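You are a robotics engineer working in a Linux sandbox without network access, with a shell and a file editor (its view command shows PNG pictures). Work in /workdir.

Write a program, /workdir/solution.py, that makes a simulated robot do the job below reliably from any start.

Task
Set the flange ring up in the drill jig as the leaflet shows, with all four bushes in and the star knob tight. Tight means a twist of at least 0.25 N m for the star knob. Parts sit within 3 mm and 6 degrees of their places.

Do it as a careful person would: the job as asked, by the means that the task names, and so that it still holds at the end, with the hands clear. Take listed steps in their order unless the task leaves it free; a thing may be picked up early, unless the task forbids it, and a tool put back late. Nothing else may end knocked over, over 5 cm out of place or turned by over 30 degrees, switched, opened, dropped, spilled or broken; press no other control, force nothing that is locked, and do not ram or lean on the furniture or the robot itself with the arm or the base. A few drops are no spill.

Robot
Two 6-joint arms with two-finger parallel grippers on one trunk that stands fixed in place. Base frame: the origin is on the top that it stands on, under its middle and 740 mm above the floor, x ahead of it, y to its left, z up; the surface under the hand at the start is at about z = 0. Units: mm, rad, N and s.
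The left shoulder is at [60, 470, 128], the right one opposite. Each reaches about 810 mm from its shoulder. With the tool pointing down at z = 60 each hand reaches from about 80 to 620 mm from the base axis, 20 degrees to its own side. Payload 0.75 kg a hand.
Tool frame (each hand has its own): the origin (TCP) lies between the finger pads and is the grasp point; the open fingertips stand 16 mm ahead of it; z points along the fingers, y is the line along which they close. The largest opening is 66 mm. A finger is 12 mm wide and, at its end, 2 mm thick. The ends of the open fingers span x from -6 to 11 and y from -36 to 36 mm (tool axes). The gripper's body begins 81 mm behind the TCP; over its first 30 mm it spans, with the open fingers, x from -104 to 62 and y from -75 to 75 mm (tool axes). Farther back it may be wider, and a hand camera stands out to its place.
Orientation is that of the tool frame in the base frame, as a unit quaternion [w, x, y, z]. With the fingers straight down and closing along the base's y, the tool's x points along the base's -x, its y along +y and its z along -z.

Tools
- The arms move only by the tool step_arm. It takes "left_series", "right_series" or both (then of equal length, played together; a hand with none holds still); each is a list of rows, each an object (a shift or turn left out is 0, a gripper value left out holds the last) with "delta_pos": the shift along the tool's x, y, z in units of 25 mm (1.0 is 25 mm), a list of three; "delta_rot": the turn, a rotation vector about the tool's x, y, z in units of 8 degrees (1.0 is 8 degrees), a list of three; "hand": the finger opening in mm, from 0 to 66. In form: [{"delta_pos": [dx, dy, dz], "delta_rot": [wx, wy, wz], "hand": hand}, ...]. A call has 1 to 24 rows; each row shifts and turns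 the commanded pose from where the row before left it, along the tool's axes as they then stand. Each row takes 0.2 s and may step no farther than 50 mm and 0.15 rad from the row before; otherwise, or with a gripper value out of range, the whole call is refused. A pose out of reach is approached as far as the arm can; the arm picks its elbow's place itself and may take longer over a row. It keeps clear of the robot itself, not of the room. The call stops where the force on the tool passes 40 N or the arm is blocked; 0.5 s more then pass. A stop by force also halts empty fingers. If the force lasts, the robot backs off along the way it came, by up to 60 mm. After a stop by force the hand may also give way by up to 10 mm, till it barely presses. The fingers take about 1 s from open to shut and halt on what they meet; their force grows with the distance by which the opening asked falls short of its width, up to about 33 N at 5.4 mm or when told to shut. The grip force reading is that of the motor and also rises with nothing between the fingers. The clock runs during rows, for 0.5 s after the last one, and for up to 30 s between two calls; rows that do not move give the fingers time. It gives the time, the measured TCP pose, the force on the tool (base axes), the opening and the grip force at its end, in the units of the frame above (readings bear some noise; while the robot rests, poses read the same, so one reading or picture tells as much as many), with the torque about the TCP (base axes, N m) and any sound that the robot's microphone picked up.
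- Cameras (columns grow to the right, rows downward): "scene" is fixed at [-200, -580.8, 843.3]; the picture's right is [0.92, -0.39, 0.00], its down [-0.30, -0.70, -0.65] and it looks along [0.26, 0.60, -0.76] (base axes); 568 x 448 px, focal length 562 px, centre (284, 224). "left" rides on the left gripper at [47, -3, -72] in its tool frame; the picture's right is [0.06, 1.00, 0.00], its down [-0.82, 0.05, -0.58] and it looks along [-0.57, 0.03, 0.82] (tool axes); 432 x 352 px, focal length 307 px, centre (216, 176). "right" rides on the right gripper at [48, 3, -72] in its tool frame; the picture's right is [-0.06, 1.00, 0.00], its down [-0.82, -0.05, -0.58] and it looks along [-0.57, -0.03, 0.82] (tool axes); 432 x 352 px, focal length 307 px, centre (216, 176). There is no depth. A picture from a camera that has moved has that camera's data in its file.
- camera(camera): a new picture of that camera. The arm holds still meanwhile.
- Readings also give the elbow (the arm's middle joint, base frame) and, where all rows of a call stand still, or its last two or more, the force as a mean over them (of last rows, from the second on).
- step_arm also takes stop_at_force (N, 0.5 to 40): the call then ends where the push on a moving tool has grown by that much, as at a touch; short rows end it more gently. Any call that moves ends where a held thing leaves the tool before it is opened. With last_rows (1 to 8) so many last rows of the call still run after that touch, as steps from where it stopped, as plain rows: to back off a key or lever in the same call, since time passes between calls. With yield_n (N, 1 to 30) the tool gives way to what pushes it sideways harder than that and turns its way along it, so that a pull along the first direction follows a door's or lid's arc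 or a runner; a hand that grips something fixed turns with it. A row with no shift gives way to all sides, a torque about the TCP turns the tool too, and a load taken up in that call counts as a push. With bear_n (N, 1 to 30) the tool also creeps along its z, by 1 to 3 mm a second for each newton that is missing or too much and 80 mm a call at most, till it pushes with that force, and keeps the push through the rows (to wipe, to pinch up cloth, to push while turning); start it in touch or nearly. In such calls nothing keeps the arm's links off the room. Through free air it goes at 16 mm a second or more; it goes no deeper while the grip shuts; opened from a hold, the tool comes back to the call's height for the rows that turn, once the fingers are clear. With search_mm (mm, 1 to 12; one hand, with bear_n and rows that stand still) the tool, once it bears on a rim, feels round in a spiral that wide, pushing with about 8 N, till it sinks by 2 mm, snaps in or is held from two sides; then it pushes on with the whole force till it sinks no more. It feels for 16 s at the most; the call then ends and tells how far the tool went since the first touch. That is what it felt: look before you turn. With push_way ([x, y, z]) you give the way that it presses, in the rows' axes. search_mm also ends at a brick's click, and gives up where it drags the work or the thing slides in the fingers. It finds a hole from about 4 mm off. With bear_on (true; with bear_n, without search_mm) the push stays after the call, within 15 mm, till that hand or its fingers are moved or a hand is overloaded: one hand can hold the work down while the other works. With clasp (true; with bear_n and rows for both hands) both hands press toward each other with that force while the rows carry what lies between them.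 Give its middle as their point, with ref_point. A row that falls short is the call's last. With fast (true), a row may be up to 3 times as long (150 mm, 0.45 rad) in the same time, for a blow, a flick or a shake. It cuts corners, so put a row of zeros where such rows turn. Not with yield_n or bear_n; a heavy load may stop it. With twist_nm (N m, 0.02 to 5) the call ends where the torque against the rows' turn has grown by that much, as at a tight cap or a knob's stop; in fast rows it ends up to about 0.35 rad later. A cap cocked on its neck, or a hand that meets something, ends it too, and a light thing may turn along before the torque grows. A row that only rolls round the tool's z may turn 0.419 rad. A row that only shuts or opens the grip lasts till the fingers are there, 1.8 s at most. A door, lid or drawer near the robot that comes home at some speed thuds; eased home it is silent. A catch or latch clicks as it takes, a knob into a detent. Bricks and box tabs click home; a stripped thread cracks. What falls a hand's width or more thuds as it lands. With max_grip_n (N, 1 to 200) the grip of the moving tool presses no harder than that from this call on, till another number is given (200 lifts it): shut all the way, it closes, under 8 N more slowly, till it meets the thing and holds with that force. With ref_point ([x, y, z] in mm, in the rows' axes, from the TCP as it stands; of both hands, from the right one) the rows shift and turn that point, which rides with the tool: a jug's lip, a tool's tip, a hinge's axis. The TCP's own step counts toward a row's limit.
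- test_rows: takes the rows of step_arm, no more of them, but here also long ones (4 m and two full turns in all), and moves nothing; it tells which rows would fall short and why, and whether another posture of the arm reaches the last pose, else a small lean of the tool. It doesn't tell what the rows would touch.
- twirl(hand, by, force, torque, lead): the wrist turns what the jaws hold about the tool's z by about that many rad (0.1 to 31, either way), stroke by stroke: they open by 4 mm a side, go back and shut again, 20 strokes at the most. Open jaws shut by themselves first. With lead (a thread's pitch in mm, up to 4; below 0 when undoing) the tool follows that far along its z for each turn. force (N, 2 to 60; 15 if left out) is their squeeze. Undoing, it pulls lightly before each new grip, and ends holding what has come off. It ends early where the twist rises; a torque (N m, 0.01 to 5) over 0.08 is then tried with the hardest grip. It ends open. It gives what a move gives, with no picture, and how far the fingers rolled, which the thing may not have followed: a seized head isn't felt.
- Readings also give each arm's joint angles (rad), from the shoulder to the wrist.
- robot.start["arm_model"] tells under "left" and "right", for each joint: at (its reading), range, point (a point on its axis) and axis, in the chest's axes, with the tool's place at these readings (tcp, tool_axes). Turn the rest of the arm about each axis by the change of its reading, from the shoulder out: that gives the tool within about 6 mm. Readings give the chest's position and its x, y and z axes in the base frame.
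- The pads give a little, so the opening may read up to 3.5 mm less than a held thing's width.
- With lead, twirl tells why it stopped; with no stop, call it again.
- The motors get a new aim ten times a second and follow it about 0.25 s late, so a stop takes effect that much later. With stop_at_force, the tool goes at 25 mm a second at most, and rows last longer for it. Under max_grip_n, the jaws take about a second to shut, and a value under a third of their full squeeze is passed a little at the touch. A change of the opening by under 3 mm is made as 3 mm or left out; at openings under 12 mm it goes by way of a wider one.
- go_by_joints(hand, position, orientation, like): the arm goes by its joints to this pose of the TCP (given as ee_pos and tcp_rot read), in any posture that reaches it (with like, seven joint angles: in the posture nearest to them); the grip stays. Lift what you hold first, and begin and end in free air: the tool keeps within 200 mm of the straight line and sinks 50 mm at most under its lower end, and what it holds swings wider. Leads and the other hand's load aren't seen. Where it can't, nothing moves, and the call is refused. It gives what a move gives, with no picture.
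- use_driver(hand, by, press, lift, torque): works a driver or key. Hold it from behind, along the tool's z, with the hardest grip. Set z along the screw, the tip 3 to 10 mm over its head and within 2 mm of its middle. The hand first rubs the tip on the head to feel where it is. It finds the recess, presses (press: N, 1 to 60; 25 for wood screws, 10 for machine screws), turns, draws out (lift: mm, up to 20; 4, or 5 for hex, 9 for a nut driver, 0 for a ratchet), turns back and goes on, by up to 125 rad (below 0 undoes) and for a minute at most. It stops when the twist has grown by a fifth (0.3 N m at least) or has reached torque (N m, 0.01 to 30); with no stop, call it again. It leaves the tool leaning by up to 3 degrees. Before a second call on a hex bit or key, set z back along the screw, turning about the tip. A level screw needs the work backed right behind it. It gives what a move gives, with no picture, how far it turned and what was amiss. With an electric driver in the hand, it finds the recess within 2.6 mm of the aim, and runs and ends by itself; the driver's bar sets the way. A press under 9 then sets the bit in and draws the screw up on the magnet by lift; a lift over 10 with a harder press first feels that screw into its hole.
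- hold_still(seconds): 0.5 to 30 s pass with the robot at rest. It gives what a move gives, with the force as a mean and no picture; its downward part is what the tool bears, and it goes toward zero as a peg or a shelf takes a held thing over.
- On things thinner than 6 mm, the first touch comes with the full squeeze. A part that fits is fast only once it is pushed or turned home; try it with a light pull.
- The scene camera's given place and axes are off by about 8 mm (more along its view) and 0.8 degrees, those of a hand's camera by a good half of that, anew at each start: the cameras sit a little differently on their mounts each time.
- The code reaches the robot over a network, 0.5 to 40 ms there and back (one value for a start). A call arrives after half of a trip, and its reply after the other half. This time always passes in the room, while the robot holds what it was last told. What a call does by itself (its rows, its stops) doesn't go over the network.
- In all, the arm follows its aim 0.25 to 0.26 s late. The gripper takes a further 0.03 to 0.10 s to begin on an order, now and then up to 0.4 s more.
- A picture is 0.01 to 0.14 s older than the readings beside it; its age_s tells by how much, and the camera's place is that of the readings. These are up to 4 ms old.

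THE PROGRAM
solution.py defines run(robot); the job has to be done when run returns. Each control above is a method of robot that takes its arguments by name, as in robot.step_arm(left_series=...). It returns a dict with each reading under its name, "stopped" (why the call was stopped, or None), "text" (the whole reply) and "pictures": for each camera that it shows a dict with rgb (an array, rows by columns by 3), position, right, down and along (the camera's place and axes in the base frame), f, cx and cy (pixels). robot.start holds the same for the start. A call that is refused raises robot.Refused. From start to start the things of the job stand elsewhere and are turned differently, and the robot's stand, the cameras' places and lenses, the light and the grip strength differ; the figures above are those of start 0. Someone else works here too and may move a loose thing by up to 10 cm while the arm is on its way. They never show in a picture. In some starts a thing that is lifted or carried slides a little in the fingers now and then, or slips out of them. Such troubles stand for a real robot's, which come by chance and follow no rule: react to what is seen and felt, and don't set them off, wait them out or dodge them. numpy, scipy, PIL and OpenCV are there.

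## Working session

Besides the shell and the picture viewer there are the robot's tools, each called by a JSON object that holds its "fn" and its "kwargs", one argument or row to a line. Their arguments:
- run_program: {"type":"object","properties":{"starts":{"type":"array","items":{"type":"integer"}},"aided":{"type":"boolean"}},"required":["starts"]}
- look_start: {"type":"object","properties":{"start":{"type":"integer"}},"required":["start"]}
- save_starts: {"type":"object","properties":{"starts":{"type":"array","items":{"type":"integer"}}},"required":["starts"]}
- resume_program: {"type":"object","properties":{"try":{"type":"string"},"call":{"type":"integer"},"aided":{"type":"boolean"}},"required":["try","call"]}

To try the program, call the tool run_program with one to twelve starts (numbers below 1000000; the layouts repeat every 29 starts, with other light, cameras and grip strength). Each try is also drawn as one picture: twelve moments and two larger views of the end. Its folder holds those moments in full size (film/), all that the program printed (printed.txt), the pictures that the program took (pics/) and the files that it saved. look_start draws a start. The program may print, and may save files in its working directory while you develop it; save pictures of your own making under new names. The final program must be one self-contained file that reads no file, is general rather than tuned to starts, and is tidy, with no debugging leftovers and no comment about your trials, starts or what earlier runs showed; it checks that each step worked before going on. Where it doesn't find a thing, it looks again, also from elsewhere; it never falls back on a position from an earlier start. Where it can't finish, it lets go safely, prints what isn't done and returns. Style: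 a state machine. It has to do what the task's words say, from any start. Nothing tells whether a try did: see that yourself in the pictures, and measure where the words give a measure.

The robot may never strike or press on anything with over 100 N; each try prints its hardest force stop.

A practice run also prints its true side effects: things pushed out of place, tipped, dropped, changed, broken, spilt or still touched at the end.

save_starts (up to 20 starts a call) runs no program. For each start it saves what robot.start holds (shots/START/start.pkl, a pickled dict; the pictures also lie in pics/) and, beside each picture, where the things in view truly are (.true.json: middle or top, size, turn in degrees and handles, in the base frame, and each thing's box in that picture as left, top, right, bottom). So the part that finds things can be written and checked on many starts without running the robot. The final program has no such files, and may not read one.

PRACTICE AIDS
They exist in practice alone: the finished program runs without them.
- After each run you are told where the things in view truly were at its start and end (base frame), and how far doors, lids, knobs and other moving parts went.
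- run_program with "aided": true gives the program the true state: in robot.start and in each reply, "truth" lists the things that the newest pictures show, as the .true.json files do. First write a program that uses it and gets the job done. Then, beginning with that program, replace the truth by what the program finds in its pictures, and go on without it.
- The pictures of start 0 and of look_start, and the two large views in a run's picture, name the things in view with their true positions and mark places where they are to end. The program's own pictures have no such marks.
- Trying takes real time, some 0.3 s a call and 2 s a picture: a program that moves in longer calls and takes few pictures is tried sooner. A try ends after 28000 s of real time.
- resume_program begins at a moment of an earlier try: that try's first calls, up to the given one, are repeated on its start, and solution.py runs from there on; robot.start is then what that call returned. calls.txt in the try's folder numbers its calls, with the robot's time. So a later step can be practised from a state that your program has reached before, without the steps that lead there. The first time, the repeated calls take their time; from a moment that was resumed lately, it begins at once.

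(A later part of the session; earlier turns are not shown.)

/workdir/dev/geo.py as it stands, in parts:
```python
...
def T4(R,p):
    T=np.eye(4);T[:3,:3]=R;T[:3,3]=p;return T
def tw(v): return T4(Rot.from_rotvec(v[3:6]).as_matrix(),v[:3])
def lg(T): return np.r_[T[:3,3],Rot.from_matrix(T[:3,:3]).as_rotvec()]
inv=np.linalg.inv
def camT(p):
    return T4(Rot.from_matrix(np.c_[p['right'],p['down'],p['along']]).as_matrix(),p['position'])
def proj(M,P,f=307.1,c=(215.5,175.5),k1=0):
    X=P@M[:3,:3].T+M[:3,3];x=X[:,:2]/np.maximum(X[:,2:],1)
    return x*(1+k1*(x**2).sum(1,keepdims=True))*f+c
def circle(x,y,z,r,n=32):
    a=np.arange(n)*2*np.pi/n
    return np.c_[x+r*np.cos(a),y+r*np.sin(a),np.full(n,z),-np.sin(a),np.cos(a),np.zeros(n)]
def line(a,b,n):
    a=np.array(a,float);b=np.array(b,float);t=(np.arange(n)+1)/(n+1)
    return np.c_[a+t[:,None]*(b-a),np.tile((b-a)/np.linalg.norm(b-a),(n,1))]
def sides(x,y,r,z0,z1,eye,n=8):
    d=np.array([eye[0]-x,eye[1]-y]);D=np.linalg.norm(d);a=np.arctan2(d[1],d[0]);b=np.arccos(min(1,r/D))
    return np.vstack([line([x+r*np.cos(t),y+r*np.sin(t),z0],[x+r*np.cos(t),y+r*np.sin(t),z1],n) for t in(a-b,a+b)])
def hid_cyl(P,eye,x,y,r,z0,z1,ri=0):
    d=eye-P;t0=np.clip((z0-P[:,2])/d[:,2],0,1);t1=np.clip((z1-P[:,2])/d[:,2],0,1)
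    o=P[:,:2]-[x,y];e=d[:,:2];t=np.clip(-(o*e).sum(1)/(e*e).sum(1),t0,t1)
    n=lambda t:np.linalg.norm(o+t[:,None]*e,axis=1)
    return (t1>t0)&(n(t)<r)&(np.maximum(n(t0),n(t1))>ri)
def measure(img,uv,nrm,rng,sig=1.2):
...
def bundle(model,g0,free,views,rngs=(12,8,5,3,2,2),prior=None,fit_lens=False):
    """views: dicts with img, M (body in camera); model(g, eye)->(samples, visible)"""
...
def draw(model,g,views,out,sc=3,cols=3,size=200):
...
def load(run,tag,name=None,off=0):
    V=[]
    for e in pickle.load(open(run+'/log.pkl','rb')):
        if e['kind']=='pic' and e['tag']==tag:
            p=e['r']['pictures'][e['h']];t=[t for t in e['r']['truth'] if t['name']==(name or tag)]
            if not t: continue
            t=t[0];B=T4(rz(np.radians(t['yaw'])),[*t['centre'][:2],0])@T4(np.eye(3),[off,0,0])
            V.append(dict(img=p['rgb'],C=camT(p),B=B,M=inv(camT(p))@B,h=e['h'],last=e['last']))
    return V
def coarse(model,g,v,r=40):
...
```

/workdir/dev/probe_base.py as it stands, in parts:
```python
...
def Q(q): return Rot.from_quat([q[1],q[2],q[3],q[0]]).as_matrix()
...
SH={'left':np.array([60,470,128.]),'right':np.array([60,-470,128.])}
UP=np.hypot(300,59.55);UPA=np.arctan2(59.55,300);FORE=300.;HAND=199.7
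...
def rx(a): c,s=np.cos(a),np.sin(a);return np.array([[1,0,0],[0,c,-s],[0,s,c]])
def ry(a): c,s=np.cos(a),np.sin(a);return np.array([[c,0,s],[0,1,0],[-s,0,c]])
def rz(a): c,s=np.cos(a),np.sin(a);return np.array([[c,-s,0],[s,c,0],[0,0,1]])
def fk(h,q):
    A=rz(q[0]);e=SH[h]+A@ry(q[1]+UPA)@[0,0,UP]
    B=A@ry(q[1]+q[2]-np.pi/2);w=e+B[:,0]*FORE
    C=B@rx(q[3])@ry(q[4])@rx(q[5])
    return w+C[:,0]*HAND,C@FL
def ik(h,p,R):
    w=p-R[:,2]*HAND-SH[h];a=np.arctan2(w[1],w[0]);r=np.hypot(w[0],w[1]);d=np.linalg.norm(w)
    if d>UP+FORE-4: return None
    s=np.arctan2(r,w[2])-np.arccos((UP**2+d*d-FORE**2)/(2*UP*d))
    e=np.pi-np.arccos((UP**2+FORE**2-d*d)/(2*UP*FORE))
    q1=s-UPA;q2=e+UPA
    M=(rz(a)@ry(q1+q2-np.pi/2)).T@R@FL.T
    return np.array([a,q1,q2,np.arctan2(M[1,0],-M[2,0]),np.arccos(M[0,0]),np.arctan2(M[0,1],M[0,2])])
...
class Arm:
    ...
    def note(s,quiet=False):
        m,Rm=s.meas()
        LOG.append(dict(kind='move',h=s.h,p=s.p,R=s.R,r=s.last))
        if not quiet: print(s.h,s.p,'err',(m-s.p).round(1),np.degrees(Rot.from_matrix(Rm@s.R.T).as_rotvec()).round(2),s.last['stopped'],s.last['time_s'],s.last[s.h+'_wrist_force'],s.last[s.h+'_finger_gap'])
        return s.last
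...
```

{"fn": "run_program", "kwargs": {
  "starts": [20,13,7,3],
  "aided": true
}}

```text
start 20: the program ran to its end; ended at 103 s after 114 calls; force stops 0; side effects: none; picture: runs/007_start20/film.png
truly, at the start (base frame, mm): jig base middle [145.0, 53.0, 47.0], turned 90.0 degrees; rest button middle [274.0, -215.0, 17.0], turned 82.0 degrees; rest button middle [280.0, -167.0, 17.0], turned 82.0 degrees; rest button middle [287.0, -120.0, 17.0], turned 82.0 degrees; centring boss middle [138.0, -119.0, 25.0], turned 100.0 degrees; flange ring middle [134.0, -286.0, 8.0], turned 80.0 degrees; bush plate middle [42.0, 281.0, 14.0], turned 101.0 degrees; drill bush middle [331.0, 165.0, 18.0], turned 92.0 degrees; drill bush middle [330.0, 213.0, 18.0], turned 92.0 degrees; drill bush middle [328.0, 261.0, 18.0], turned 92.0 degrees; drill bush middle [327.0, 309.0, 18.0], turned 92.0 degrees; thrust collar middle [156.0, 192.0, 6.0], turned 76.0 degrees; star knob middle [168.0, 302.0, 14.0], turned 54.0 degrees; bush stand middle [329.0, 237.0, 8.0], turned 92.0 degrees; button stand middle [280.0, -167.0, 8.0], turned 82.0 degrees
truly, at the end (base frame, mm): jig base middle [145.0, 53.0, 47.0], turned 90.0 degrees; rest button middle [274.0, -215.0, 17.0], turned 82.0 degrees; rest button middle [280.0, -167.0, 17.0], turned 82.0 degrees; rest button middle [287.0, -120.0, 17.0], turned 82.0 degrees; centring boss middle [138.0, -119.0, 25.0], turned 100.0 degrees; flange ring middle [134.0, -286.0, 8.0], turned 80.0 degrees; bush plate middle [42.0, 281.0, 14.0], turned 101.0 degrees; drill bush middle [331.0, 165.0, 18.0], turned 92.0 degrees; drill bush middle [330.0, 213.0, 18.0], turned 92.0 degrees; drill bush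 middle [328.0, 261.0, 18.0], turned 92.0 degrees; drill bush middle [327.0, 309.0, 18.0], turned 92.0 degrees; thrust collar middle [156.0, 192.0, 6.0], turned 76.0 degrees; star knob middle [168.0, 302.0, 14.0], turned 54.0 degrees; bush stand middle [329.0, 237.0, 8.0], turned 92.0 degrees; button stand middle [280.0, -167.0, 8.0], turned 82.0 degrees
left [300. 400. 240.] err [3.8 3.9 1.2] [ 0.34  0.34 -0.11] None 1.2 [2.5, 0.5, 1.6] 66.0
right [ 300. -400.  240.] err [ 5.  -0.9 -2.7] [-0.23  0.23 -0.11] None 2.5 [3.3, 0.3, 0.7] 66.0
left [145. 143. 170.] err [-3.2  8.9 -3.9] [ 1.12 -0.59  0.59] None 4.7 [-1.4, 2.2, -0.2] 66.0
left [145. 143. 170.] err [-1.4  2.7 -4.5] [ 0.92  0.12 -0.03] None 5.4 [-0.8, 4.0, -1.6] 66.0
left [145. 103. 140.] err [-0.1  4.7 -1.9] [0.6  0.54 0.55] None 46.1 [-0.4, 0.6, 0.7] 66.0
left [300. 400. 240.] err [ -2.8  -1.2 -10.9] [ 0.34  1.6  -0.46] None 55.9 [0.4, 0.4, -1.4] 66.0
right [145. -37. 170.] err [ 0.7 -3.7 -6.9] [-0.76 -0.56 -0.44] None 58.7 [-1.0, -4.5, -1.1] 66.0
right [145. -37. 170.] err [-0.4 -2.5 -6.3] [-0.72 -0.05  0.03] None 59.5 [-1.4, -4.1, -0.7] 66.0
right [145.   3. 140.] err [ 0.8 -1.  -4.7] [-0.91 -0.16  0.34] None 93.0 [-0.5, -4.6, -1.5] 66.0
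right [ 300. -400.  240.] err [ 1.6 -0.8 -9. ] [-0.57  1.6   0.23] None 103.2 [0.1, -0.2, -1.9] 66.0
186.6674726009369

start 13: the program ran to its end; ended at 99 s after 114 calls; force stops 0; side effects: none; picture: runs/007_start13/film.png
truly, at the start (base frame, mm): jig base middle [145.0, 3.0, 47.0], turned 90.0 degrees; rest button middle [206.0, -257.0, 17.0], turned 70.0 degrees; rest button middle [222.0, -212.0, 17.0], turned 70.0 degrees; rest button middle [238.0, -167.0, 17.0], turned 70.0 degrees; centring boss middle [43.0, -143.0, 25.0], turned 65.0 degrees; flange ring middle [35.0, -297.0, 8.0], turned 105.0 degrees; bush plate middle [21.0, 189.0, 14.0], turned 108.0 degrees; drill bush middle [225.0, 195.0, 18.0], turned 90.0 degrees; drill bush middle [225.0, 243.0, 18.0], turned 90.0 degrees; drill bush middle [226.0, 291.0, 18.0], turned 90.0 degrees; drill bush middle [226.0, 339.0, 18.0], turned 90.0 degrees; thrust collar middle [293.0, 109.0, 6.0], turned 101.0 degrees; star knob middle [91.0, 339.0, 14.0], turned 55.0 degrees; bush stand middle [225.0, 267.0, 8.0], turned 90.0 degrees; button stand middle [222.0, -212.0, 8.0], turned 70.0 degrees
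truly, at the end (base frame, mm): jig base middle [145.0, 3.0, 47.0], turned 90.0 degrees; rest button middle [206.0, -257.0, 17.0], turned 70.0 degrees; rest button middle [222.0, -212.0, 17.0], turned 70.0 degrees; rest button middle [238.0, -167.0, 17.0], turned 70.0 degrees; centring boss middle [43.0, -143.0, 25.0], turned 65.0 degrees; flange ring middle [35.0, -297.0, 8.0], turned 105.0 degrees; bush plate middle [21.0, 189.0, 14.0], turned 108.0 degrees; drill bush middle [225.0, 195.0, 18.0], turned 90.0 degrees; drill bush middle [225.0, 243.0, 18.0], turned 90.0 degrees; drill bush middle [226.0, 291.0, 18.0], turned 90.0 degrees; drill bush middle [226.0, 339.0, 18.0], turned 90.0 degrees; thrust collar middle [293.0, 109.0, 6.0], turned 101.0 degrees; star knob middle [91.0, 339.0, 14.0], turned 55.0 degrees; bush stand middle [225.0, 267.0, 8.0], turned 90.0 degrees; button stand middle [222.0, -212.0, 8.0], turned 70.0 degrees
left [300. 400. 240.] err [3.5 0.3 0.4] [ 0.23  0.69 -0.11] None 1.1 [2.0, -1.1, 0.5] 66.0
right [ 300. -400.  240.] err [ 3.5 -0.1 -1.9] [-0.11  0.34  0.  ] None 2.5 [3.0, 0.7, 1.3] 66.0
left [145.  93. 170.] err [ 0.8  5.2 -2.5] [ 0.76 -0.56  0.33] None 4.8 [-0.4, 3.2, -0.4] 66.0
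left [145.  93. 170.] err [-0.5  2.5 -5.3] [0.81 0.16 0.23] None 5.5 [-0.4, 4.1, -2.0] 66.0
left [145.  53. 140.] err [  1.   -0.4 -11.5] [ 1.57  0.63 -0.1 ] None 45.2 [0.1, -3.6, 0.9] 66.0
left [300. 400. 240.] err [-2.2 -2.2 -9.6] [ 0.34  1.6  -0.11] None 54.6 [-0.7, 0.2, -1.7] 66.0
right [145. -87. 170.] err [ 2.7 -4.4 -3.1] [-0.97 -0.65 -0.23] None 56.9 [-2.0, -3.1, -1.1] 66.0
right [145. -87. 170.] err [-0.2 -2.4 -4.1] [-0.87  0.01 -0.08] None 57.6 [-0.6, -3.3, -0.8] 66.0
right [145. -47. 140.] err [ 1.2 -5.3 -4.6] [-1.12  0.26  0.18] None 89.5 [-0.3, -3.2, 0.1] 66.0
right [ 300. -400.  240.] err [ 0.4 -0.1 -8.3] [-0.34  1.49  0.23] None 99.0 [0.0, 0.3, -1.0] 66.0
184.18950128555298

start 7: the program ran to its end; ended at 102 s after 114 calls; force stops 0; side effects: none; picture: runs/007_start7/film.png
truly, at the start (base frame, mm): jig base middle [145.0, -47.0, 47.0], turned 90.0 degrees; rest button middle [217.0, -297.0, 17.0], turned 76.0 degrees; rest button middle [229.0, -250.0, 17.0], turned 76.0 degrees; rest button middle [240.0, -204.0, 17.0], turned 76.0 degrees; centring boss middle [-4.0, -102.0, 25.0], turned 92.0 degrees; flange ring middle [8.0, -305.0, 8.0], turned 98.0 degrees; bush plate middle [29.0, 172.0, 14.0], turned 117.0 degrees; drill bush middle [295.0, -1.0, 18.0], turned 99.0 degrees; drill bush middle [287.0, 46.0, 18.0], turned 99.0 degrees; drill bush middle [279.0, 94.0, 18.0], turned 99.0 degrees; drill bush middle [271.0, 141.0, 18.0], turned 99.0 degrees; thrust collar middle [202.0, 92.0, 6.0], turned 56.0 degrees; star knob middle [225.0, 275.0, 14.0], turned 126.0 degrees; bush stand middle [283.0, 70.0, 8.0], turned 99.0 degrees; button stand middle [229.0, -250.0, 8.0], turned 76.0 degrees
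truly, at the end (base frame, mm): jig base middle [145.0, -47.0, 47.0], turned 90.0 degrees; rest button middle [217.0, -297.0, 17.0], turned 76.0 degrees; rest button middle [229.0, -250.0, 17.0], turned 76.0 degrees; rest button middle [240.0, -204.0, 17.0], turned 76.0 degrees; centring boss middle [-4.0, -102.0, 25.0], turned 92.0 degrees; flange ring middle [8.0, -305.0, 8.0], turned 98.0 degrees; bush plate middle [29.0, 172.0, 14.0], turned 117.0 degrees; drill bush middle [295.0, -1.0, 18.0], turned 99.0 degrees; drill bush middle [279.0, 94.0, 18.0], turned 99.0 degrees; drill bush middle [271.0, 141.0, 18.0], turned 99.0 degrees; thrust collar middle [202.0, 92.0, 6.0], turned 56.0 degrees; star knob middle [225.0, 275.0, 14.0], turned 126.0 degrees; button stand middle [229.0, -250.0, 8.0], turned 76.0 degrees; bush stand middle [283.0, 70.0, 8.0], turned 99.0 degrees
left [300. 400. 240.] err [ 2.  -1.3 -0.6] [ 0.    0.46 -0.23] None 1.8 [3.0, -1.3, 2.9] 65.9
right [ 300. -400.  240.] err [ 1.9  1.5 -3.1] [0.34 0.46 0.  ] None 4.3 [2.9, 1.1, 1.0] 65.9
left [145.  43. 170.] err [ 1.5  3.8 -0.3] [ 0.34 -0.39  0.23] None 6.8 [-1.1, 4.1, -2.4] 65.9
left [145.  43. 170.] err [ 0.6  1.8 -2.9] [ 0.57 -0.11  0.08] None 7.5 [0.2, 2.0, 0.2] 65.9
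left [145.   3. 140.] err [ 0.5  4.3 -6.8] [0.87 0.32 0.8 ] None 41.0 [-0.6, 3.5, -2.1] 65.9
left [300. 400. 240.] err [ -1.3  -2.9 -10.8] [ 0.57  2.18 -0.34] None 50.6 [0.0, -0.4, -2.6] 65.9
right [ 145. -137.  170.] err [ 0.5 -4.6  2.8] [ 0.55 -0.14 -0.48] None 52.8 [-0.7, -3.1, -0.6] 65.9
right [ 145. -137.  170.] err [ 0.  -1.8 -2.6] [-0.26  0.02  0.03] None 53.5 [-0.3, -1.7, -0.5] 65.9
right [145. -97. 140.] err [-0.6 -0.9  0.5] [-0.57 -0.03 -0.14] None 93.0 [0.5, 0.2, 2.1] 65.9
right [ 300. -400.  240.] err [-2.2  2.  -6.6] [-0.46  1.26  0.23] None 102.5 [-1.0, -0.5, -1.6] 65.9
190.16720581054688

start 3: the program ran to its end; ended at 99 s after 114 calls; force stops 0; side effects: none; picture: runs/007_start3/film.png
truly, at the start (base frame, mm): jig base middle [155.0, 47.0, 47.0], turned -90.0 degrees; rest button middle [-17.0, 225.0, 17.0], turned -65.0 degrees; rest button middle [3.0, 182.0, 17.0], turned -65.0 degrees; rest button middle [24.0, 139.0, 17.0], turned -65.0 degrees; centring boss middle [154.0, 233.0, 25.0], turned -67.0 degrees; flange ring middle [280.0, 229.0, 8.0], turned -91.0 degrees; bush plate middle [264.0, -162.0, 14.0], turned -60.0 degrees; drill bush middle [18.0, -107.0, 18.0], turned -97.0 degrees; drill bush middle [12.0, -154.0, 18.0], turned -97.0 degrees; drill bush middle [7.0, -202.0, 18.0], turned -97.0 degrees; drill bush middle [1.0, -250.0, 18.0], turned -97.0 degrees; thrust collar middle [269.0, -29.0, 6.0], turned -112.0 degrees; star knob middle [138.0, -191.0, 14.0], turned -114.0 degrees; bush stand middle [10.0, -178.0, 8.0], turned -97.0 degrees; leaflet middle [494.0, 144.0, 133.0], turned -88.0 degrees
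truly, at the end (base frame, mm): jig base middle [155.0, 47.0, 47.0], turned -90.0 degrees; rest button middle [-17.0, 225.0, 17.0], turned -65.0 degrees; rest button middle [3.0, 182.0, 17.0], turned -65.0 degrees; rest button middle [24.0, 139.0, 17.0], turned -65.0 degrees; centring boss middle [154.0, 233.0, 25.0], turned -67.0 degrees; flange ring middle [280.0, 229.0, 8.0], turned -91.0 degrees; bush plate middle [264.0, -162.0, 14.0], turned -60.0 degrees; drill bush middle [18.0, -107.0, 18.0], turned -97.0 degrees; drill bush middle [12.0, -154.0, 18.0], turned -97.0 degrees; drill bush middle [7.0, -202.0, 18.0], turned -97.0 degrees; drill bush middle [1.0, -250.0, 18.0], turned -97.0 degrees; thrust collar middle [269.0, -29.0, 6.0], turned -112.0 degrees; star knob middle [138.0, -191.0, 14.0], turned -114.0 degrees; leaflet middle [494.0, 144.0, 133.0], turned -88.0 degrees; bush stand middle [10.0, -178.0, 8.0], turned -97.0 degrees; button stand middle [3.0, 182.0, 8.0], turned -65.0 degrees
left [300. 400. 240.] err [0.4 0.  0.3] [0.11 0.34 0.11] None 1.1 [2.4, -0.6, 2.5] 66.0
right [ 300. -400.  240.] err [ 1.3  4.7 -3.6] [-0.11  1.15  0.23] None 2.5 [2.6, 0.6, 1.4] 66.0
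left [155. 137. 170.] err [ 1.   5.7 -2.4] [ 1.   -0.29  0.33] None 4.6 [-0.8, 3.5, -1.4] 66.0
left [155. 137. 170.] err [-0.3  3.  -2.9] [ 0.68 -0.16  0.23] None 5.3 [-1.1, 1.4, -0.1] 66.0
left [155.  97. 140.] err [-1.   5.1 -2.5] [1.26 0.44 0.55] None 44.6 [-1.1, 1.7, -1.1] 66.0
left [300. 400. 240.] err [ -2.1  -0.2 -10.8] [ 0.46  1.38 -0.34] None 54.0 [0.7, 0.6, -2.3] 66.0
right [155. -43. 170.] err [-1.4 -2.4  3.9] [-0.06 -0.15 -0.44] None 56.5 [-0.8, -3.6, -0.2] 66.0
right [155. -43. 170.] err [-1.2 -0.5 -1.3] [-0.42 -0.18  0.13] None 57.2 [-0.2, 0.6, 1.4] 66.0
right [155.  -3. 140.] err [ 0.3 -0.8 -5.2] [-0.6   0.54 -0.55] None 89.3 [-1.8, -4.7, -0.3] 66.0
right [ 300. -400.  240.] err [ -0.4   3.5 -11.3] [-0.46  1.95  0.46] None 99.1 [0.8, -0.5, -2.6] 66.0
183.29109168052673
```

```bash
cd /workdir/dev; cat > g3.py <<'E'
from geo import *
import sys
JG=dict(zt=15,ch=.3,c=8,e=.1,hr=4.3,hz=0.,hp=42,sr=5.8,sz=80,tr=4,tz=93,px=72,pr=8.7,pz=41,qr=4.8,qz=63.6,qt=3.1)
def jig(g,eye):
    x0,x1,y,c,zt=-64+g['ch'],90-g['ch'],62-g['ch'],g['c'],g['zt']
    V=[(x0+c,-y),(x1-c,-y),(x1,-y+c),(x1,y-c),(x1-c,y),(x0+c,y),(x0,y-c),(x0,-y+c)]
    S=[line([*V[i],zt-g.get('e',0)],[*V[(i+1)%8],zt-g.get('e',0)],3 if i%2 else 30) for i in range(8)]
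    for a in np.radians([90,210,330]): S.append(circle(g['hp']*np.cos(a),g['hp']*np.sin(a),zt,g['hr'],20))
    S+=[sides(0,0,g['sr'],zt+10,g['sz'],eye,16),circle(0,0,g['tz'],g['tr'],20),sides(g['px'],0,g['pr'],zt+8,g['pz'],eye),circle(g['px'],0,g['pz'],g['pr'],28),sides(g['px'],0,g['qr'],g['pz'],g['qz']-2,eye),circle(g['px'],0,g['qz'],g['qt'],16)]
    S=np.vstack(S);P=S[:,:3]
    h=hid_cyl(P,eye,0,0,g['sr']-.2,0,g['sz'])|hid_cyl(P,eye,0,0,g['tr']-.2,0,g['tz']-.1)|hid_cyl(P,eye,g['px'],0,g['pr']-.2,0,g['pz']-.1)|hid_cyl(P,eye,g['px'],0,g['qr']-.2,0,g['qz']-1)
    return S,~h
if __name__=='__main__':
  for s in sys.argv[1:]:
    V=load(f'../runs/007_start{s}','jig base',off=-13)
    for v in V: coarse(jig,JG,v,70)
    bundle(jig,JG,[],V,(20,14,10,6,4,2))
    pickle.dump(V,open(f'../tmp/jv{s}.pkl','wb'))
E
export OMP_NUM_THREADS=1; time (python3 g3.py 20 13 & python3 g3.py 7 3; wait)
cat > g4.py <<'E'
from g3 import *
def chain(h,q):
    A=rz(q[0]);e=SH[h]+A@ry(q[1]+UPA)@[0,0,UP]
    B=A@ry(q[1]+q[2]-np.pi/2);w=e+B[:,0]*FORE;C=B@rx(q[3]);D=C@ry(q[4])
    return np.array([SH[h],SH[h],e,w,w,w]),np.array([[0,0,1],A[:,1],A[:,1],B[:,0],C[:,1],D[:,0]])
def grav(h,q):
    o,a=chain(h,q);p,R=fk(h,q)
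    ms=[(1,.8,o[1]*.3+o[2]*.7),(2,.75,o[2]*.45+o[3]*.55),(5,.8,o[3]+R@[-8,0,100])]
    return np.array([sum(a[j]@np.cross(c-o[j],[0,0,-9.81e-3*m]) for k,m,c in ms if k>=j) for j in range(6)])
def fit(V,h,mode):
    def res(x):
        out=[]
        for v in V:
            q=v['q'];dq=np.r_[x[6:11],0]
            if 'sag' in mode: dq=dq+np.r_[0,x[11:15],0]*v['g']
            p,R=fk(h,q+dq/57.3);T=T4(R,p)
            C=T@tw(x[:6]*[1,1,1,1/57.3,1/57.3,1/57.3])@v['mount']
            if 'base' in mode: S=T4(np.eye(3),[150,0,0]);C=S@tw(x[15:21]*[1,1,1,1/57.3,1/57.3,1/57.3])@inv(S)@C
            Ta=C@inv(v['mount']);Tb=v['Ct']@inv(v['mount'])
            out.append(np.r_[Tb[:3,3]-Ta[:3,3],lg(Tb@inv(Ta))[3:]*57.3])
        return np.array(out)
    r=least_squares(lambda x:np.r_[(res(x)*[1,1,1,4,4,4]).ravel(),x*.05],np.zeros(21),loss='cauchy')
    e=res(r.x);print(mode,'mad',np.median(abs(e),0)*1.48,'mount',r.x[:6],'dq',r.x[6:11],'sag',r.x[11:15],'base',r.x[15:]);return e
def prep(s,h):
    V=[v for v in pickle.load(open(f'../tmp/jv{s}.pkl','rb')) if v['h']==h]
    ms=[inv(T4(Q(v['last'][h+'_tcp_rot']),v['last'][h+'_ee_pos']))@v['C'] for v in V];m=tw(np.mean([lg(m) for m in ms],0))
    for v in V:
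        v['mount']=m;T=v['C']@inv(m);v['q']=ik(h,T[:3,3],T[:3,:3]);v['Ct']=v['B']@inv(v['M']);v['g']=grav(h,v['q'])
    return V
if __name__=='__main__':
  np.set_printoptions(precision=2,linewidth=250)
  for s in (20,13,7,3):
    for h in('left','right'):
        V=prep(s,h);print(s,h)
        for mode in('','sag','sag base'): e=fit(V,h,mode)
        if s==20: print(np.c_[e,[v['q'] for v in V]])
E
python3 g4.py
```

```text
median |r| [0.22, 0.2, 0.18, 0.13, 0.17, 0.13, 0.25, 0.11, 0.18, 0.18, 0.2, 0.27, 0.29, 0.25, 0.36, 0.26, 0.16, 0.19, 0.26, 0.21, 0.19, 0.16, 0.23, 0.17, 0.21, 0.2, 0.16, 0.15, 0.19, 0.23, 0.2, 0.2, 0.23, 0.16, 0.13, 0.16, 0.18, 0.18, 0.21, 0.27, 0.21, 0.19, 0.25, 0.19, 0.15, 0.17, 0.19, 0.16, 0.21, 0.17, 0.19, 0.16]
{}
median |r| [0.25, 0.23, 0.24, 0.27, 0.18, 0.3, 0.27, 0.34, 0.35, 0.29, 0.31, 0.2, 0.32, 0.21, 0.2, 0.29, 0.28, 0.21, 0.18, 0.18, 0.21, 0.2, 0.3, 0.26, 0.3, 0.28, 0.18, 0.16, 0.27, 0.15, 0.16, 0.18, 0.18, 0.15, 0.14, 0.16, 0.16, 0.15, 0.16, 0.18, 0.18, 0.22, 0.16, 0.19, 0.13, 0.14, 0.16, 0.15, 0.23, 0.19, 0.23, 0.19]
{}
median |r| [0.22, 0.2, 0.18, 0.21, 0.25, 0.27, 0.23, 0.28, 0.26, 0.27, 0.21, 0.2, 0.26, 0.17, 0.23, 0.21, 0.2, 0.23, 0.24, 0.26, 0.21, 0.16, 0.22, 0.21, 0.22, 0.22, 0.15, 0.19, 0.13, 0.2, 0.2, 0.18, 0.16, 0.18, 0.11, 0.15, 0.17, 0.17, 0.13, 0.15, 0.19, 0.19, 0.12, 0.23, 0.17, 0.19, 0.18, 0.17, 0.21, 0.19, 0.2, 0.21]
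{}
median |r| [0.16, 0.17, 0.17, 0.18, 0.11, 0.16, 0.14, 0.19, 0.23, 0.19, 0.11, 0.17, 0.15, 0.2, 0.15, 0.16, 0.16, 0.1, 0.18, 0.21, 0.14, 0.14, 0.2, 0.2, 0.2, 0.2, 0.2, 0.29, 0.2, 0.13, 0.22, 0.23, 0.26, 0.14, 0.15, 0.27, 0.14, 0.23, 0.15, 0.17, 0.17, 0.24, 0.14, 0.18, 0.21, 0.22, 0.22, 0.18, 0.25, 0.25, 0.28, 0.26]
{}
20 left
 mad [0.59 0.54 1.   0.08 0.12 0.08] mount [-1.97  2.57  3.15  0.1   0.32 -1.58] dq [-2.46  1.79 -1.45  6.78 -0.12] sag [0. 0. 0. 0.] base [0. 0. 0. 0. 0. 0.]
sag mad [0.62 0.72 0.42 0.11 0.14 0.08] mount [-1.63  2.74  3.43  0.21  0.36 -1.66] dq [-2.54  2.85  1.03  6.87 -0.1 ] sag [-0.2  -0.73 -1.15  0.02] base [0. 0. 0. 0. 0. 0.]
sag base mad [0.25 0.33 0.31 0.05 0.05 0.08] mount [-0.88  2.29  5.06  0.11  0.11 -1.27] dq [-2.18 -0.82  1.43  6.54 -0.17] sag [-0.01 -0.39  0.01  0.28] base [  0.77  -5.55 -10.44   1.38  -0.05   0.01]
[[-0.3  -0.02 -0.11 -0.03 -0.04  0.06 -1.31 -0.01  1.83 -0.01  1.37  0.15]
 [ 0.32  0.36  0.31 -0.04  0.05 -0.01 -1.3   0.09  1.6  -0.01  1.49  0.8 ]
 [-0.1  -0.26 -0.04  0.06 -0.01  0.   -1.39  0.03  1.78  0.02  1.36 -0.28]
 [-0.01  0.23 -0.52 -0.08 -0.03  0.05 -1.49 -0.02  1.61  0.    1.58 -0.64]
 [-0.09 -0.29 -0.28  0.06 -0.01  0.02 -1.12  0.05  1.52 -0.02  1.52  1.24]
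 [-0.21  0.08 -0.01 -0.04 -0.02 -0.03 -1.42 -0.03  1.67  0.06  1.61  0.05]
 [ 0.12  0.34 -0.18  0.01  0.02 -0.02 -1.35 -0.05  1.75  0.04  1.47  0.27]
 [ 0.25  0.01  0.25  0.02 -0.03  0.06 -1.48 -0.05  1.73 -0.03  1.51 -0.74]
 [-0.14 -0.01  0.37  0.05  0.05  0.21 -1.48  0.07  1.75 -0.01  1.33 -0.49]
 [-0.36 -0.28 -0.23  0.01 -0.03  0.09 -1.44 -0.01  1.82 -0.02  1.36 -0.56]
 [ 0.62 -0.79  0.52  0.17  0.13 -0.02 -1.19  0.01  1.56 -0.03  1.57  1.04]
 [-0.07  0.3   0.58 -0.09  0.03 -0.09 -1.32  0.1   1.71  0.01  1.32  0.77]
 [ 0.21  0.23 -0.11 -0.13 -0.    0.   -1.22  0.38  1.3  -0.06  1.68  0.88]
 [ 0.22  0.   -0.21  0.03  0.05 -0.09 -1.29  0.37  1.3   0.    1.69  0.54]
 [-0.24 -0.38 -0.03  0.07 -0.19  0.07 -1.18  0.2   1.67 -0.13  1.34  1.03]
 [ 0.2   0.22 -0.46 -0.15  0.03 -0.09 -1.3   0.07  1.72  0.    1.4   0.54]
 [ 0.32 -0.28 -0.42 -0.01  0.03 -0.06 -1.3  -0.19  2.   -0.19  1.15 -0.57]
 [-0.84 -0.31  0.1   0.   -0.14 -0.   -1.02 -0.01  1.69 -0.09  1.44  1.37]
 [-0.02  0.14  0.34  0.01 -0.03 -0.1  -1.47  0.09  1.8   0.23  1.26  0.28]
 [-0.12 -0.13  0.13 -0.02 -0.02 -0.06 -1.45  0.14  1.72  0.1   1.38 -0.01]
 [-0.13  0.21  0.03  0.04  0.05  0.11 -1.27  0.28  1.3   0.16  1.7   1.11]
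 [ 0.42  0.02  0.16 -0.1   0.06 -0.09 -1.14 -0.09  1.75 -0.32  1.58 -0.31]
 [-0.11  0.25 -0.12  0.03 -0.02  0.04 -1.34  0.13  1.75  0.    1.3   0.06]
 [ 0.08  0.03  0.21  0.03 -0.02  0.   -1.34  0.1   1.77 -0.    1.29  0.05]
 [-0.13  0.06 -0.22  0.03 -0.01 -0.03 -1.34  0.13  1.76  0.    1.29  0.05]
 [-0.02 -0.04 -0.    0.02 -0.01  0.07 -1.34  0.09  1.77 -0.01  1.29  0.05]]
20 right
 mad [0.38 0.79 0.42 0.05 0.09 0.08] mount [-5.9  -0.47  2.3   0.21  0.24  2.17] dq [-0.68 -0.99  0.88  3.52 -1.6 ] sag [0. 0. 0. 0.] base [0. 0. 0. 0. 0. 0.]
sag mad [0.28 0.68 0.27 0.07 0.07 0.08] mount [-6.28 -0.76  3.68  0.25  0.18  2.17] dq [-0.69 -1.72  3.02  3.57 -1.34] sag [ 0.09 -0.63  1.24  0.76] base [0. 0. 0. 0. 0. 0.]
sag base mad [0.28 0.25 0.17 0.05 0.06 0.05] mount [-6.69 -1.9   2.55  0.18  0.21  1.64] dq [-0.49 -0.6  -0.36  3.47 -1.74] sag [0.   0.11 0.26 0.18] base [-1.26 -6.7  -0.9  -0.59  0.18 -0.72]
[[-0.16  0.28 -0.12 -0.04 -0.02  0.01  1.37  0.27  1.27 -0.    1.61 -0.31]
 [-0.05  0.08  0.11 -0.04 -0.07  0.07  1.39  0.39  1.3   0.    1.47  0.18]
 [ 0.52 -0.22 -0.   -0.05  0.09 -0.06  1.33  0.36  1.42  0.05  1.39 -0.62]
 [-0.55 -0.   -0.19  0.03  0.05 -0.08  1.22  0.58  0.89  0.03  1.71 -1.21]
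 [ 0.21  0.2   0.09 -0.04 -0.01  0.09  1.33  0.46  1.25 -0.02  1.39 -0.84]
 [ 0.2   0.31  0.04  0.03  0.03  0.06  1.32  0.42  1.32 -0.06  1.4  -0.77]
 [-0.13 -0.17 -0.2   0.07 -0.19 -0.11  1.3   0.75  0.77  0.09  1.76 -0.98]
 [-0.46  0.42  0.05  0.04 -0.06  0.01  1.29  0.39  1.13  0.    1.74 -0.42]
 [-0.26  0.16  0.03 -0.05  0.    0.    1.39  0.41  0.96  0.01  1.83 -0.39]
 [ 0.36  0.18  0.23 -0.09  0.06  0.02  1.38  0.43  1.28  0.03  1.49 -0.36]
 [ 0.33  0.01 -0.02  0.03  0.05  0.01  1.33  0.44  1.09 -0.01  1.59 -1.04]
 [ 0.14  0.    0.12  0.   -0.02  0.07  1.32  0.31  1.38  0.01  1.49 -0.36]
 [-0.2  -0.11 -0.27 -0.01 -0.06 -0.09  1.26  0.32  1.35  0.09  1.53 -0.68]
 [-0.17 -0.04 -0.14 -0.02  0.02 -0.15  1.15  0.63  0.84  0.12  1.82 -0.93]
 [-0.04 -0.16  0.31 -0.03 -0.07 -0.03  1.44 -0.13  1.93 -0.25  1.08 -0.3 ]
 [-0.27 -0.21 -0.01  0.12 -0.07 -0.04  1.22  0.2   1.35  0.03  1.45 -0.84]
 [ 0.23 -0.26  0.45 -0.06  0.04 -0.03  1.18  0.2   1.65  0.25  1.21 -0.71]
 [ 0.12 -0.19 -0.12  0.07  0.01  0.02  1.35  0.57  1.03  0.03  1.69 -0.03]
 [-0.13 -0.05 -0.04  0.07 -0.01 -0.05  1.4   0.7   0.82 -0.15  1.85 -0.48]
 [ 0.26 -0.02  0.57 -0.01 -0.01  0.08  1.37  0.56  1.01 -0.01  1.68 -0.18]
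 [ 0.06  0.36 -0.45  0.09 -0.03  0.11  1.37 -0.12  2.05  0.1   0.89  0.31]
 [ 0.2  -0.17 -0.44  0.04  0.16 -0.    1.36  0.14  1.49 -0.05  1.37 -0.49]
 [-0.04  0.07  0.    0.    0.02  0.03  1.4   0.48  1.25  0.    1.45  0.  ]
 [ 0.01 -0.04 -0.02 -0.06  0.04  0.02  1.39  0.45  1.26 -0.    1.45 -0.  ]
 [-0.17 -0.18  0.15 -0.03  0.05 -0.    1.39  0.48  1.24 -0.    1.46  0.  ]
 [-0.05 -0.18 -0.07 -0.02  0.04  0.02  1.39  0.45  1.26 -0.01  1.45 -0.01]]
13 left
 mad [0.36 0.39 0.31 0.09 0.07 0.08] mount [-1.67  2.13  1.28 -0.59  0.05 -1.55] dq [ 1.04 -0.33  0.17 -2.24  0.56] sag [0. 0. 0. 0.] base [0. 0. 0. 0. 0. 0.]
sag mad [0.37 0.4  0.33 0.1  0.08 0.08] mount [-1.77  2.14  1.76 -0.57  0.03 -1.56] dq [ 1.04 -0.4   1.52 -2.23  0.63] sag [ 0.01 -0.4   0.29  0.66] base [0. 0. 0. 0. 0. 0.]
sag base mad [0.44 0.22 0.24 0.05 0.07 0.07] mount [-2.03  1.65  4.46 -0.6   0.02 -1.93] dq [ 0.98 -0.53  0.59 -2.18  0.38] sag [ 0.02 -0.11  0.49  0.74] base [-0.05  1.14  2.55  0.19  0.16 -0.32]
13 right
 mad [0.45 0.31 0.27 0.08 0.06 0.07] mount [ 3.52 -2.73  6.27 -0.32  0.47 -0.55] dq [ 0.4   0.06 -0.63 -1.5   1.08] sag [0. 0. 0. 0.] base [0. 0. 0. 0. 0. 0.]
sag mad [0.44 0.31 0.21 0.07 0.05 0.07] mount [ 3.53 -2.68  6.35 -0.32  0.45 -0.55] dq [ 0.4   0.21 -0.56 -1.5   1.11] sag [-0.02 -0.03  0.17  0.19] base [0. 0. 0. 0. 0. 0.]
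sag base mad [0.18 0.24 0.21 0.04 0.07 0.07] mount [ 3.28 -2.38  7.54 -0.13  0.37 -0.3 ] dq [ 0.71 -0.96 -1.   -1.88  0.9 ] sag [-0.    0.19  0.16  0.11] base [-0.47 -1.64 -5.42 -0.9   0.76 -0.13]
7 left
 mad [0.39 0.23 0.31 0.07 0.11 0.07] mount [-1.21  0.51  3.34  0.47  0.4  -4.14] dq [-0.17 -0.1  -0.46  0.06  0.54] sag [0. 0. 0. 0.] base [0. 0. 0. 0. 0. 0.]
sag mad [0.37 0.25 0.29 0.04 0.08 0.07] mount [-1.3   0.57  3.89  0.46  0.38 -4.14] dq [-0.17 -0.07  1.26  0.03  0.63] sag [-0.01 -0.5   0.45  0.66] base [0. 0. 0. 0. 0. 0.]
sag base mad [0.32 0.19 0.32 0.04 0.07 0.05] mount [-1.34  0.44  5.69  0.39  0.3  -4.12] dq [-0.33 -0.99 -0.58  0.26  0.23] sag [0.   0.09 0.11 0.44] base [-0.58  2.61 -3.65  0.97  0.5   0.16]
7 right
 mad [0.38 0.22 0.32 0.05 0.07 0.06] mount [ 1.5  -0.34 -3.44 -0.24  0.32 -1.08] dq [-0.53 -0.01 -0.41  1.01  0.77] sag [0. 0. 0. 0.] base [0. 0. 0. 0. 0. 0.]
sag mad [0.34 0.22 0.38 0.04 0.07 0.06] mount [ 1.45 -0.36 -2.81 -0.25  0.33 -1.07] dq [-0.52 -0.01  0.35  1.01  0.86] sag [-0.01 -0.24  0.42  0.57] base [0. 0. 0. 0. 0. 0.]
sag base mad [0.37 0.24 0.29 0.05 0.07 0.07] mount [ 1.34 -0.23 -1.07 -0.19  0.28 -0.98] dq [-0.35 -0.92  0.99  0.8   0.79] sag [ 0.01 -0.32  0.55  0.91] base [ 0.07  0.25 -2.63 -0.49  0.39 -0.1 ]
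3 left
 mad [0.38 0.26 0.29 0.04 0.11 0.11] mount [-2.25 -3.17 -9.37 -0.14  0.02  0.1 ] dq [-0.62 -0.04 -0.18  0.41 -1.29] sag [0. 0. 0. 0.] base [0. 0. 0. 0. 0. 0.]
sag mad [0.32 0.3  0.31 0.05 0.11 0.1 ] mount [-2.31 -3.21 -8.78 -0.13  0.02  0.1 ] dq [-0.62 -0.23  0.35  0.42 -1.2 ] sag [ 0.03 -0.17  0.01  0.72] base [0. 0. 0. 0. 0. 0.]
sag base mad [0.2  0.25 0.28 0.04 0.08 0.09] mount [-2.32 -2.51 -8.64 -0.2  -0.08  0.66] dq [-0.66 -0.73  0.29  0.53 -1.36] sag [ 0.01 -0.14 -0.31  0.5 ] base [-0.57  2.   -4.91  0.75  0.33  0.61]
3 right
 mad [0.46 0.36 0.41 0.08 0.09 0.08] mount [ 4.12  1.75 -6.16 -0.43  0.39  1.65] dq [ 1.29 -0.08 -0.52 -2.78 -0.63] sag [0. 0. 0. 0.] base [0. 0. 0. 0. 0. 0.]
sag mad [0.46 0.22 0.38 0.04 0.09 0.08] mount [ 3.95  1.68 -5.   -0.42  0.33  1.65] dq [ 1.3  -0.13  0.28 -2.76 -0.39] sag [ 0.01 -0.28  0.84  1.17] base [0. 0. 0. 0. 0. 0.]
sag base mad [0.39 0.32 0.35 0.06 0.07 0.08] mount [ 3.99  1.1  -4.23 -0.31  0.27  1.34] dq [ 1.62 -0.83 -1.94 -3.13 -0.7 ] sag [-0.01  0.37  0.31  0.64] base [-0.98 -3.33 -5.52 -1.01  0.68 -0.67]
real	0m31.154s
user	0m53.792s
sys	0m6.012s
```

```bash
cd /workdir/dev; export OMP_NUM_THREADS=1; cat > g5.py <<'E'
from geo import *
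def lines(img):
    """silhouette points of both fingers, split into inner / tip / outer edges"""
    im=cv2.GaussianBlur(img.astype('f4'),(0,0),.8)
    return im
def model(g,gap):
    S=[]
    for s in(1,-1):
        y=gap/2+g['d']
        A=np.array([-g['w'],s*y,16]);B=np.array([g['w'],s*y,16+g['bz']]);C=B+[0,s*g['t'],0]
        S+=[line(A,A+50*np.array([-g['a'],s*g['e'],-1]),40),line(A,B,10),line(C,C+30*np.array([g['b'],s*g['c'],-1]),30)]
    return np.vstack(S)
g=dict(w=6,d=0,bz=0,t=2,a=.32,e=0,b=.32,c=.4)
V=[]
for s in range(29):
    d=pickle.load(open(f'../shots/{s}/start.pkl','rb'))
    for h in('left','right'):
        p=d['pictures'][h];V.append(dict(img=p['rgb'],gap=d[h+'_finger_gap'],key=(s,h),mount=inv(T4(Q(d[h+'_tcp_rot']),d[h+'_ee_pos']))@camT(p)))
for e in pickle.load(open('../runs/006_start20/log.pkl','rb')):
    if e['kind']=='pic' and e['last'][e['h']+'_finger_gap']>10: h=e['h'];V.append(dict(img=e['r']['pictures'][h]['rgb'],gap=e['last'][h+'_finger_gap'],key=(20,h),mount=V[40+(h=='right')]['mount']))
keys=list(dict.fromkeys(v['key'] for v in V));X={k:np.zeros(6) for k in keys}
sc=np.array([1,1,1,1/57.3,1/57.3,1/57.3])
def M(v,x): return inv(T4(np.eye(3),x[:3])@v['mount']@tw(np.r_[0,0,0,x[3:]]*sc))
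G=np.array(np.meshgrid(*[np.arange(-10,10.1,1.)]*3)).reshape(3,-1).T
for v in V[:58]:
    im=np.log(cv2.GaussianBlur(v['img'].astype('f4').mean(2),(0,0),1)+20)
    S=model(g,v['gap']);m=M(v,np.zeros(6));uv=proj(m,S[:,:3]);t=proj(m,S[:,:3]+.1*S[:,3:])-uv;t/=np.linalg.norm(t,axis=1,keepdims=True);n=t[:,::-1]*[1,-1]
    sg=np.r_[np.ones(40),-np.ones(40),-np.ones(40),np.ones(40)];n=n*sg[:,None]
    if n[0,0]>0:n=-n
    keep=np.tile(np.r_[np.arange(40)<15,np.ones(10,bool),np.arange(30)<15],2)
    U=proj(m,(S[None,keep,:3]-G[:,None]).reshape(-1,3)).reshape(len(G),-1,2)
    f=lambda U:cv2.remap(im,U[...,0].astype('f4'),U[...,1].astype('f4'),cv2.INTER_LINEAR,borderMode=cv2.BORDER_REPLICATE)
    s=np.clip(f(U+3*n[keep])-f(U-3*n[keep]),-.2,.4).mean(1);X[v['key']][:3]=G[s.argmax()]
free=['w','d','t','a','e','b','c']
for rng in(14,10,6,4,2,2):
    for v in V:
        S=model(g,v['gap']);m=M(v,X[v['key']]);uv=proj(m,S[:,:3]);t=proj(m,S[:,:3]+.1*S[:,3:])-uv;t/=np.linalg.norm(t,axis=1,keepdims=True);n=t[:,::-1]*[1,-1]
        d,s=measure(v['img'].astype('f4'),uv,n,rng);vis=(s>4)&(uv[:,0]>3)&(uv[:,0]<428)&(uv[:,1]>3)&(uv[:,1]<348)
        v.update(vis=vis,n=n[vis],m=(uv+d[:,None]*n)[vis])
    rv=lambda v,g,x:((proj(M(v,x),model(g,v['gap'])[v['vis'],:3])-v['m'])*v['n']).sum(1)
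    for inner in range(3):
        N=len(free)+6*len(keys);pr=np.r_[np.ones(len(free))*1e-3,np.tile([1/9]*3+[1/.09]*3,len(keys))]*2;H=np.diag(pr);b=-pr*np.r_[np.zeros(len(free)),np.concatenate([X[k] for k in keys])];R=[]
        for v in V:
            x=X[v['key']];r=rv(v,g,x);R.append(np.median(abs(r)))
            J=np.array([(rv(v,{**g,a:g[a]+1e-4},x)-r)/1e-4 for a in free]+[(rv(v,g,x+np.eye(6)[j]*1e-4)-r)/1e-4 for j in range(6)]).T
            w=1/(1+(r/(rng/5))**2);idx=np.r_[np.arange(len(free)),len(free)+6*keys.index(v['key'])+np.arange(6)]
            H[np.ix_(idx,idx)]+=J.T@(J*w[:,None]);b[idx]-=J.T@(w*r)
        x=np.linalg.solve(H,b)
        for i,a in enumerate(free): g[a]+=x[i]
        for i,k in enumerate(keys): X[k]+=x[len(free)+6*i:][:6]
    print({a:round(float(g[a]),3) for a in free})
print(np.array(R));A=np.array(list(X.values()));print(A.mean(0),A.std(0),abs(A).max(0))
for s in(20,13,7,3):
    for h in('left','right'): print(s,h,X[s,h])
E
python3 g5.py &
cat > g6.py <<'E'
from geo import *
run='../runs/005_start20'
def near(S,eye,x=0,y=0): return ((S[:,:2]-[x,y])*(eye[:2]-S[:,:2])).sum(1)>0
def star(z,r0,a,b,n=80):
    t=np.arange(n)*2*np.pi/n;f=lambda t:(r0+a*np.cos(5*t)+b*np.cos(10*t))[:,None]*np.c_[np.cos(t),np.sin(t)]
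    d=f(t+1e-4)-f(t);return np.c_[f(t),np.full(n,z),d/np.linalg.norm(d,axis=1,keepdims=True),np.zeros(n)]
def knob(g,eye):
    r0=24-g['a']-g['b'];lo=star(g['z0'],r0,g['a'],g['b'])
    S=np.vstack([lo,star(g['z1'],r0,g['a'],g['b']),star(28,g['rt'],g['at'],g['b']),circle(0,0,g['zb'],g['ro']),circle(0,0,g['zb'],g['ri'])])
    return S,np.r_[near(lo,eye),np.ones(len(S)-80,bool)]
def stand(n,L):
    def f(g,eye):
        x,y,c=L/2-g['ch'],22-g['ch'],g['c'];V=[(-x+c,-y),(x-c,-y),(x,-y+c),(x,y-c),(x-c,y),(-x+c,y),(-x,y-c),(-x,-y+c)]
        S=[line([*V[i],16],[*V[(i+1)%8],16],[40,3,10,3][i%4]) for i in range(8)]
        xs=(np.arange(n)-(n-1)/2)*48
        for x in xs:
            S+=[circle(x,0,g['z'],g['r'])]+([circle(x,0,g['z'],g['rc']),circle(x,0,g['zb'],g['rb'])] if n==4 else [])+[circle(x,0,16.3,g['R'])]
        S=np.vstack(S);return S,~np.any([hid_cyl(S[:,:3],eye,x,0,g['R']-.2,0,g['z']-1.5) for x in xs],0)
    return f
rows=[]
for name,m,g,free,off in [('star knob',knob,dict(a=1.8,b=0,z0=12,z1=26,rt=20,at=1.8,zb=28,ro=8.5,ri=6),None,0),('button stand',stand(3,140),dict(ch=.3,c=6,z=28,r=7.5,R=8),None,0),('bush stand',stand(4,188),dict(ch=.3,c=6,z=30,r=8.5,R=9,rc=4,rb=3,zb=29),None,0)]:
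    V=load(run,name,off=off)
    for v in V:
        T=T4(np.eye(3),v['last'][v['h']+'_ee_pos'])
        e=tw(np.r_[11,-10,-8,np.radians([2,-5,-2])]) if v['h']=='left' else tw(np.r_[-2,3,-1,np.radians([2.6,2,-3.2])])
        v['M']=inv(T@e@inv(T)@v['C'])@v['B'];coarse(m,g,v,45)
    g=bundle(m,g,free or list(g),V,(12,8,6,4,3,2,1.5))
    if name=='star knob': print([lg(v['B']@inv(v['M'])@inv(v['C']))[3:]*57.3 for v in V])
    draw(m,g,[V[0],V[3],V[4]],'../tmp/a.png',3,3,170);rows.append(cv2.imread('../tmp/a.png'))
cv2.imwrite('../tmp/a.png',np.vstack(rows))
E
python3 g6.py; wait
```

```text
median |r| [0.17, 0.24, 0.19, 0.23, 0.39]
{'a': 1.794, 'b': -0.245, 'z0': 12.978, 'z1': 24.694, 'rt': 19.796, 'at': 1.568, 'zb': 27.998, 'ro': 8.634, 'ri': 6.295}
[array([ 3.46, -4.7 , 10.27]), array([ 2.73, -4.5 , 10.41]), array([ 2.98, -4.55,  9.86]), array([ 9.17, -6.17,  5.64]), array([-0.13, -6.49,  5.84])]
median |r| [0.13, 0.15, 0.11, 0.14, 0.15]
{'ch': -0.039, 'c': 5.072, 'z': 27.573, 'r': 7.896, 'R': 7.68}
median |r| [0.29, 0.15, 0.67, 0.6, 0.13]
{'ch': -0.185, 'c': 5.304, 'z': 30.584, 'r': 8.393, 'R': 8.559, 'rc': 3.979, 'rb': 3.216, 'zb': 29.589}
{'w': 4.669, 'd': 0.399, 't': 3.436, 'a': 0.358, 'e': 0.093, 'b': 0.195, 'c': 0.424}
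{'w': 4.823, 'd': -0.075, 't': 2.746, 'a': 0.363, 'e': 0.101, 'b': 0.212, 'c': 0.406}
{'w': 4.836, 'd': -0.063, 't': 2.566, 'a': 0.361, 'e': 0.1, 'b': 0.21, 'c': 0.411}
{'w': 4.827, 'd': -0.06, 't': 2.615, 'a': 0.36, 'e': 0.1, 'b': 0.21, 'c': 0.411}
{'w': 4.807, 'd': -0.051, 't': 2.754, 'a': 0.359, 'e': 0.099, 'b': 0.212, 'c': 0.406}
{'w': 4.815, 'd': -0.051, 't': 2.698, 'a': 0.359, 'e': 0.1, 'b': 0.211, 'c': 0.408}
[0.08 0.15 0.04 0.11 0.05 0.26 0.08 0.04 0.09 0.07 0.28 0.13 0.09 0.05 0.07 0.05 0.06 0.04 0.08 0.11 0.13 0.1  0.35 0.05 0.07 0.04 0.08 0.06 0.05 0.08 0.07 0.05 0.12 0.11 0.06 0.07 0.07 0.06 0.06
 0.05 0.08 0.06 0.05 0.05 0.08 0.11 0.07 0.07 0.13 0.15 0.12 0.09 0.09 0.06 0.07 0.07 0.06 0.17 0.08 0.08 0.3  0.16 0.08 0.06 0.1  0.16 0.25 0.06]
[-3.11 -0.02 -1.11 -0.06 -0.01 -0.  ] [3.69 2.3  4.64 0.15 0.17 0.22] [11.17  5.4  10.57  0.33  0.46  0.52]
20 left [-3.57  1.27  3.69  0.06  0.29 -0.1 ]
20 right [-10.29  -1.03   0.97  -0.11  -0.12  -0.28]
13 left [-5.5   1.69  0.34 -0.2   0.27  0.47]
13 right [ 0.93 -2.37  5.93  0.17 -0.12  0.03]
7 left [-3.58 -0.03  2.62  0.16  0.06 -0.26]
7 right [-2.84 -0.02 -3.87  0.12 -0.02  0.16]
3 left [-5.4  -1.54 -9.89 -0.23 -0.01  0.26]
3 right [ 2.25  0.39 -7.83 -0.06  0.04  0.21]
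```

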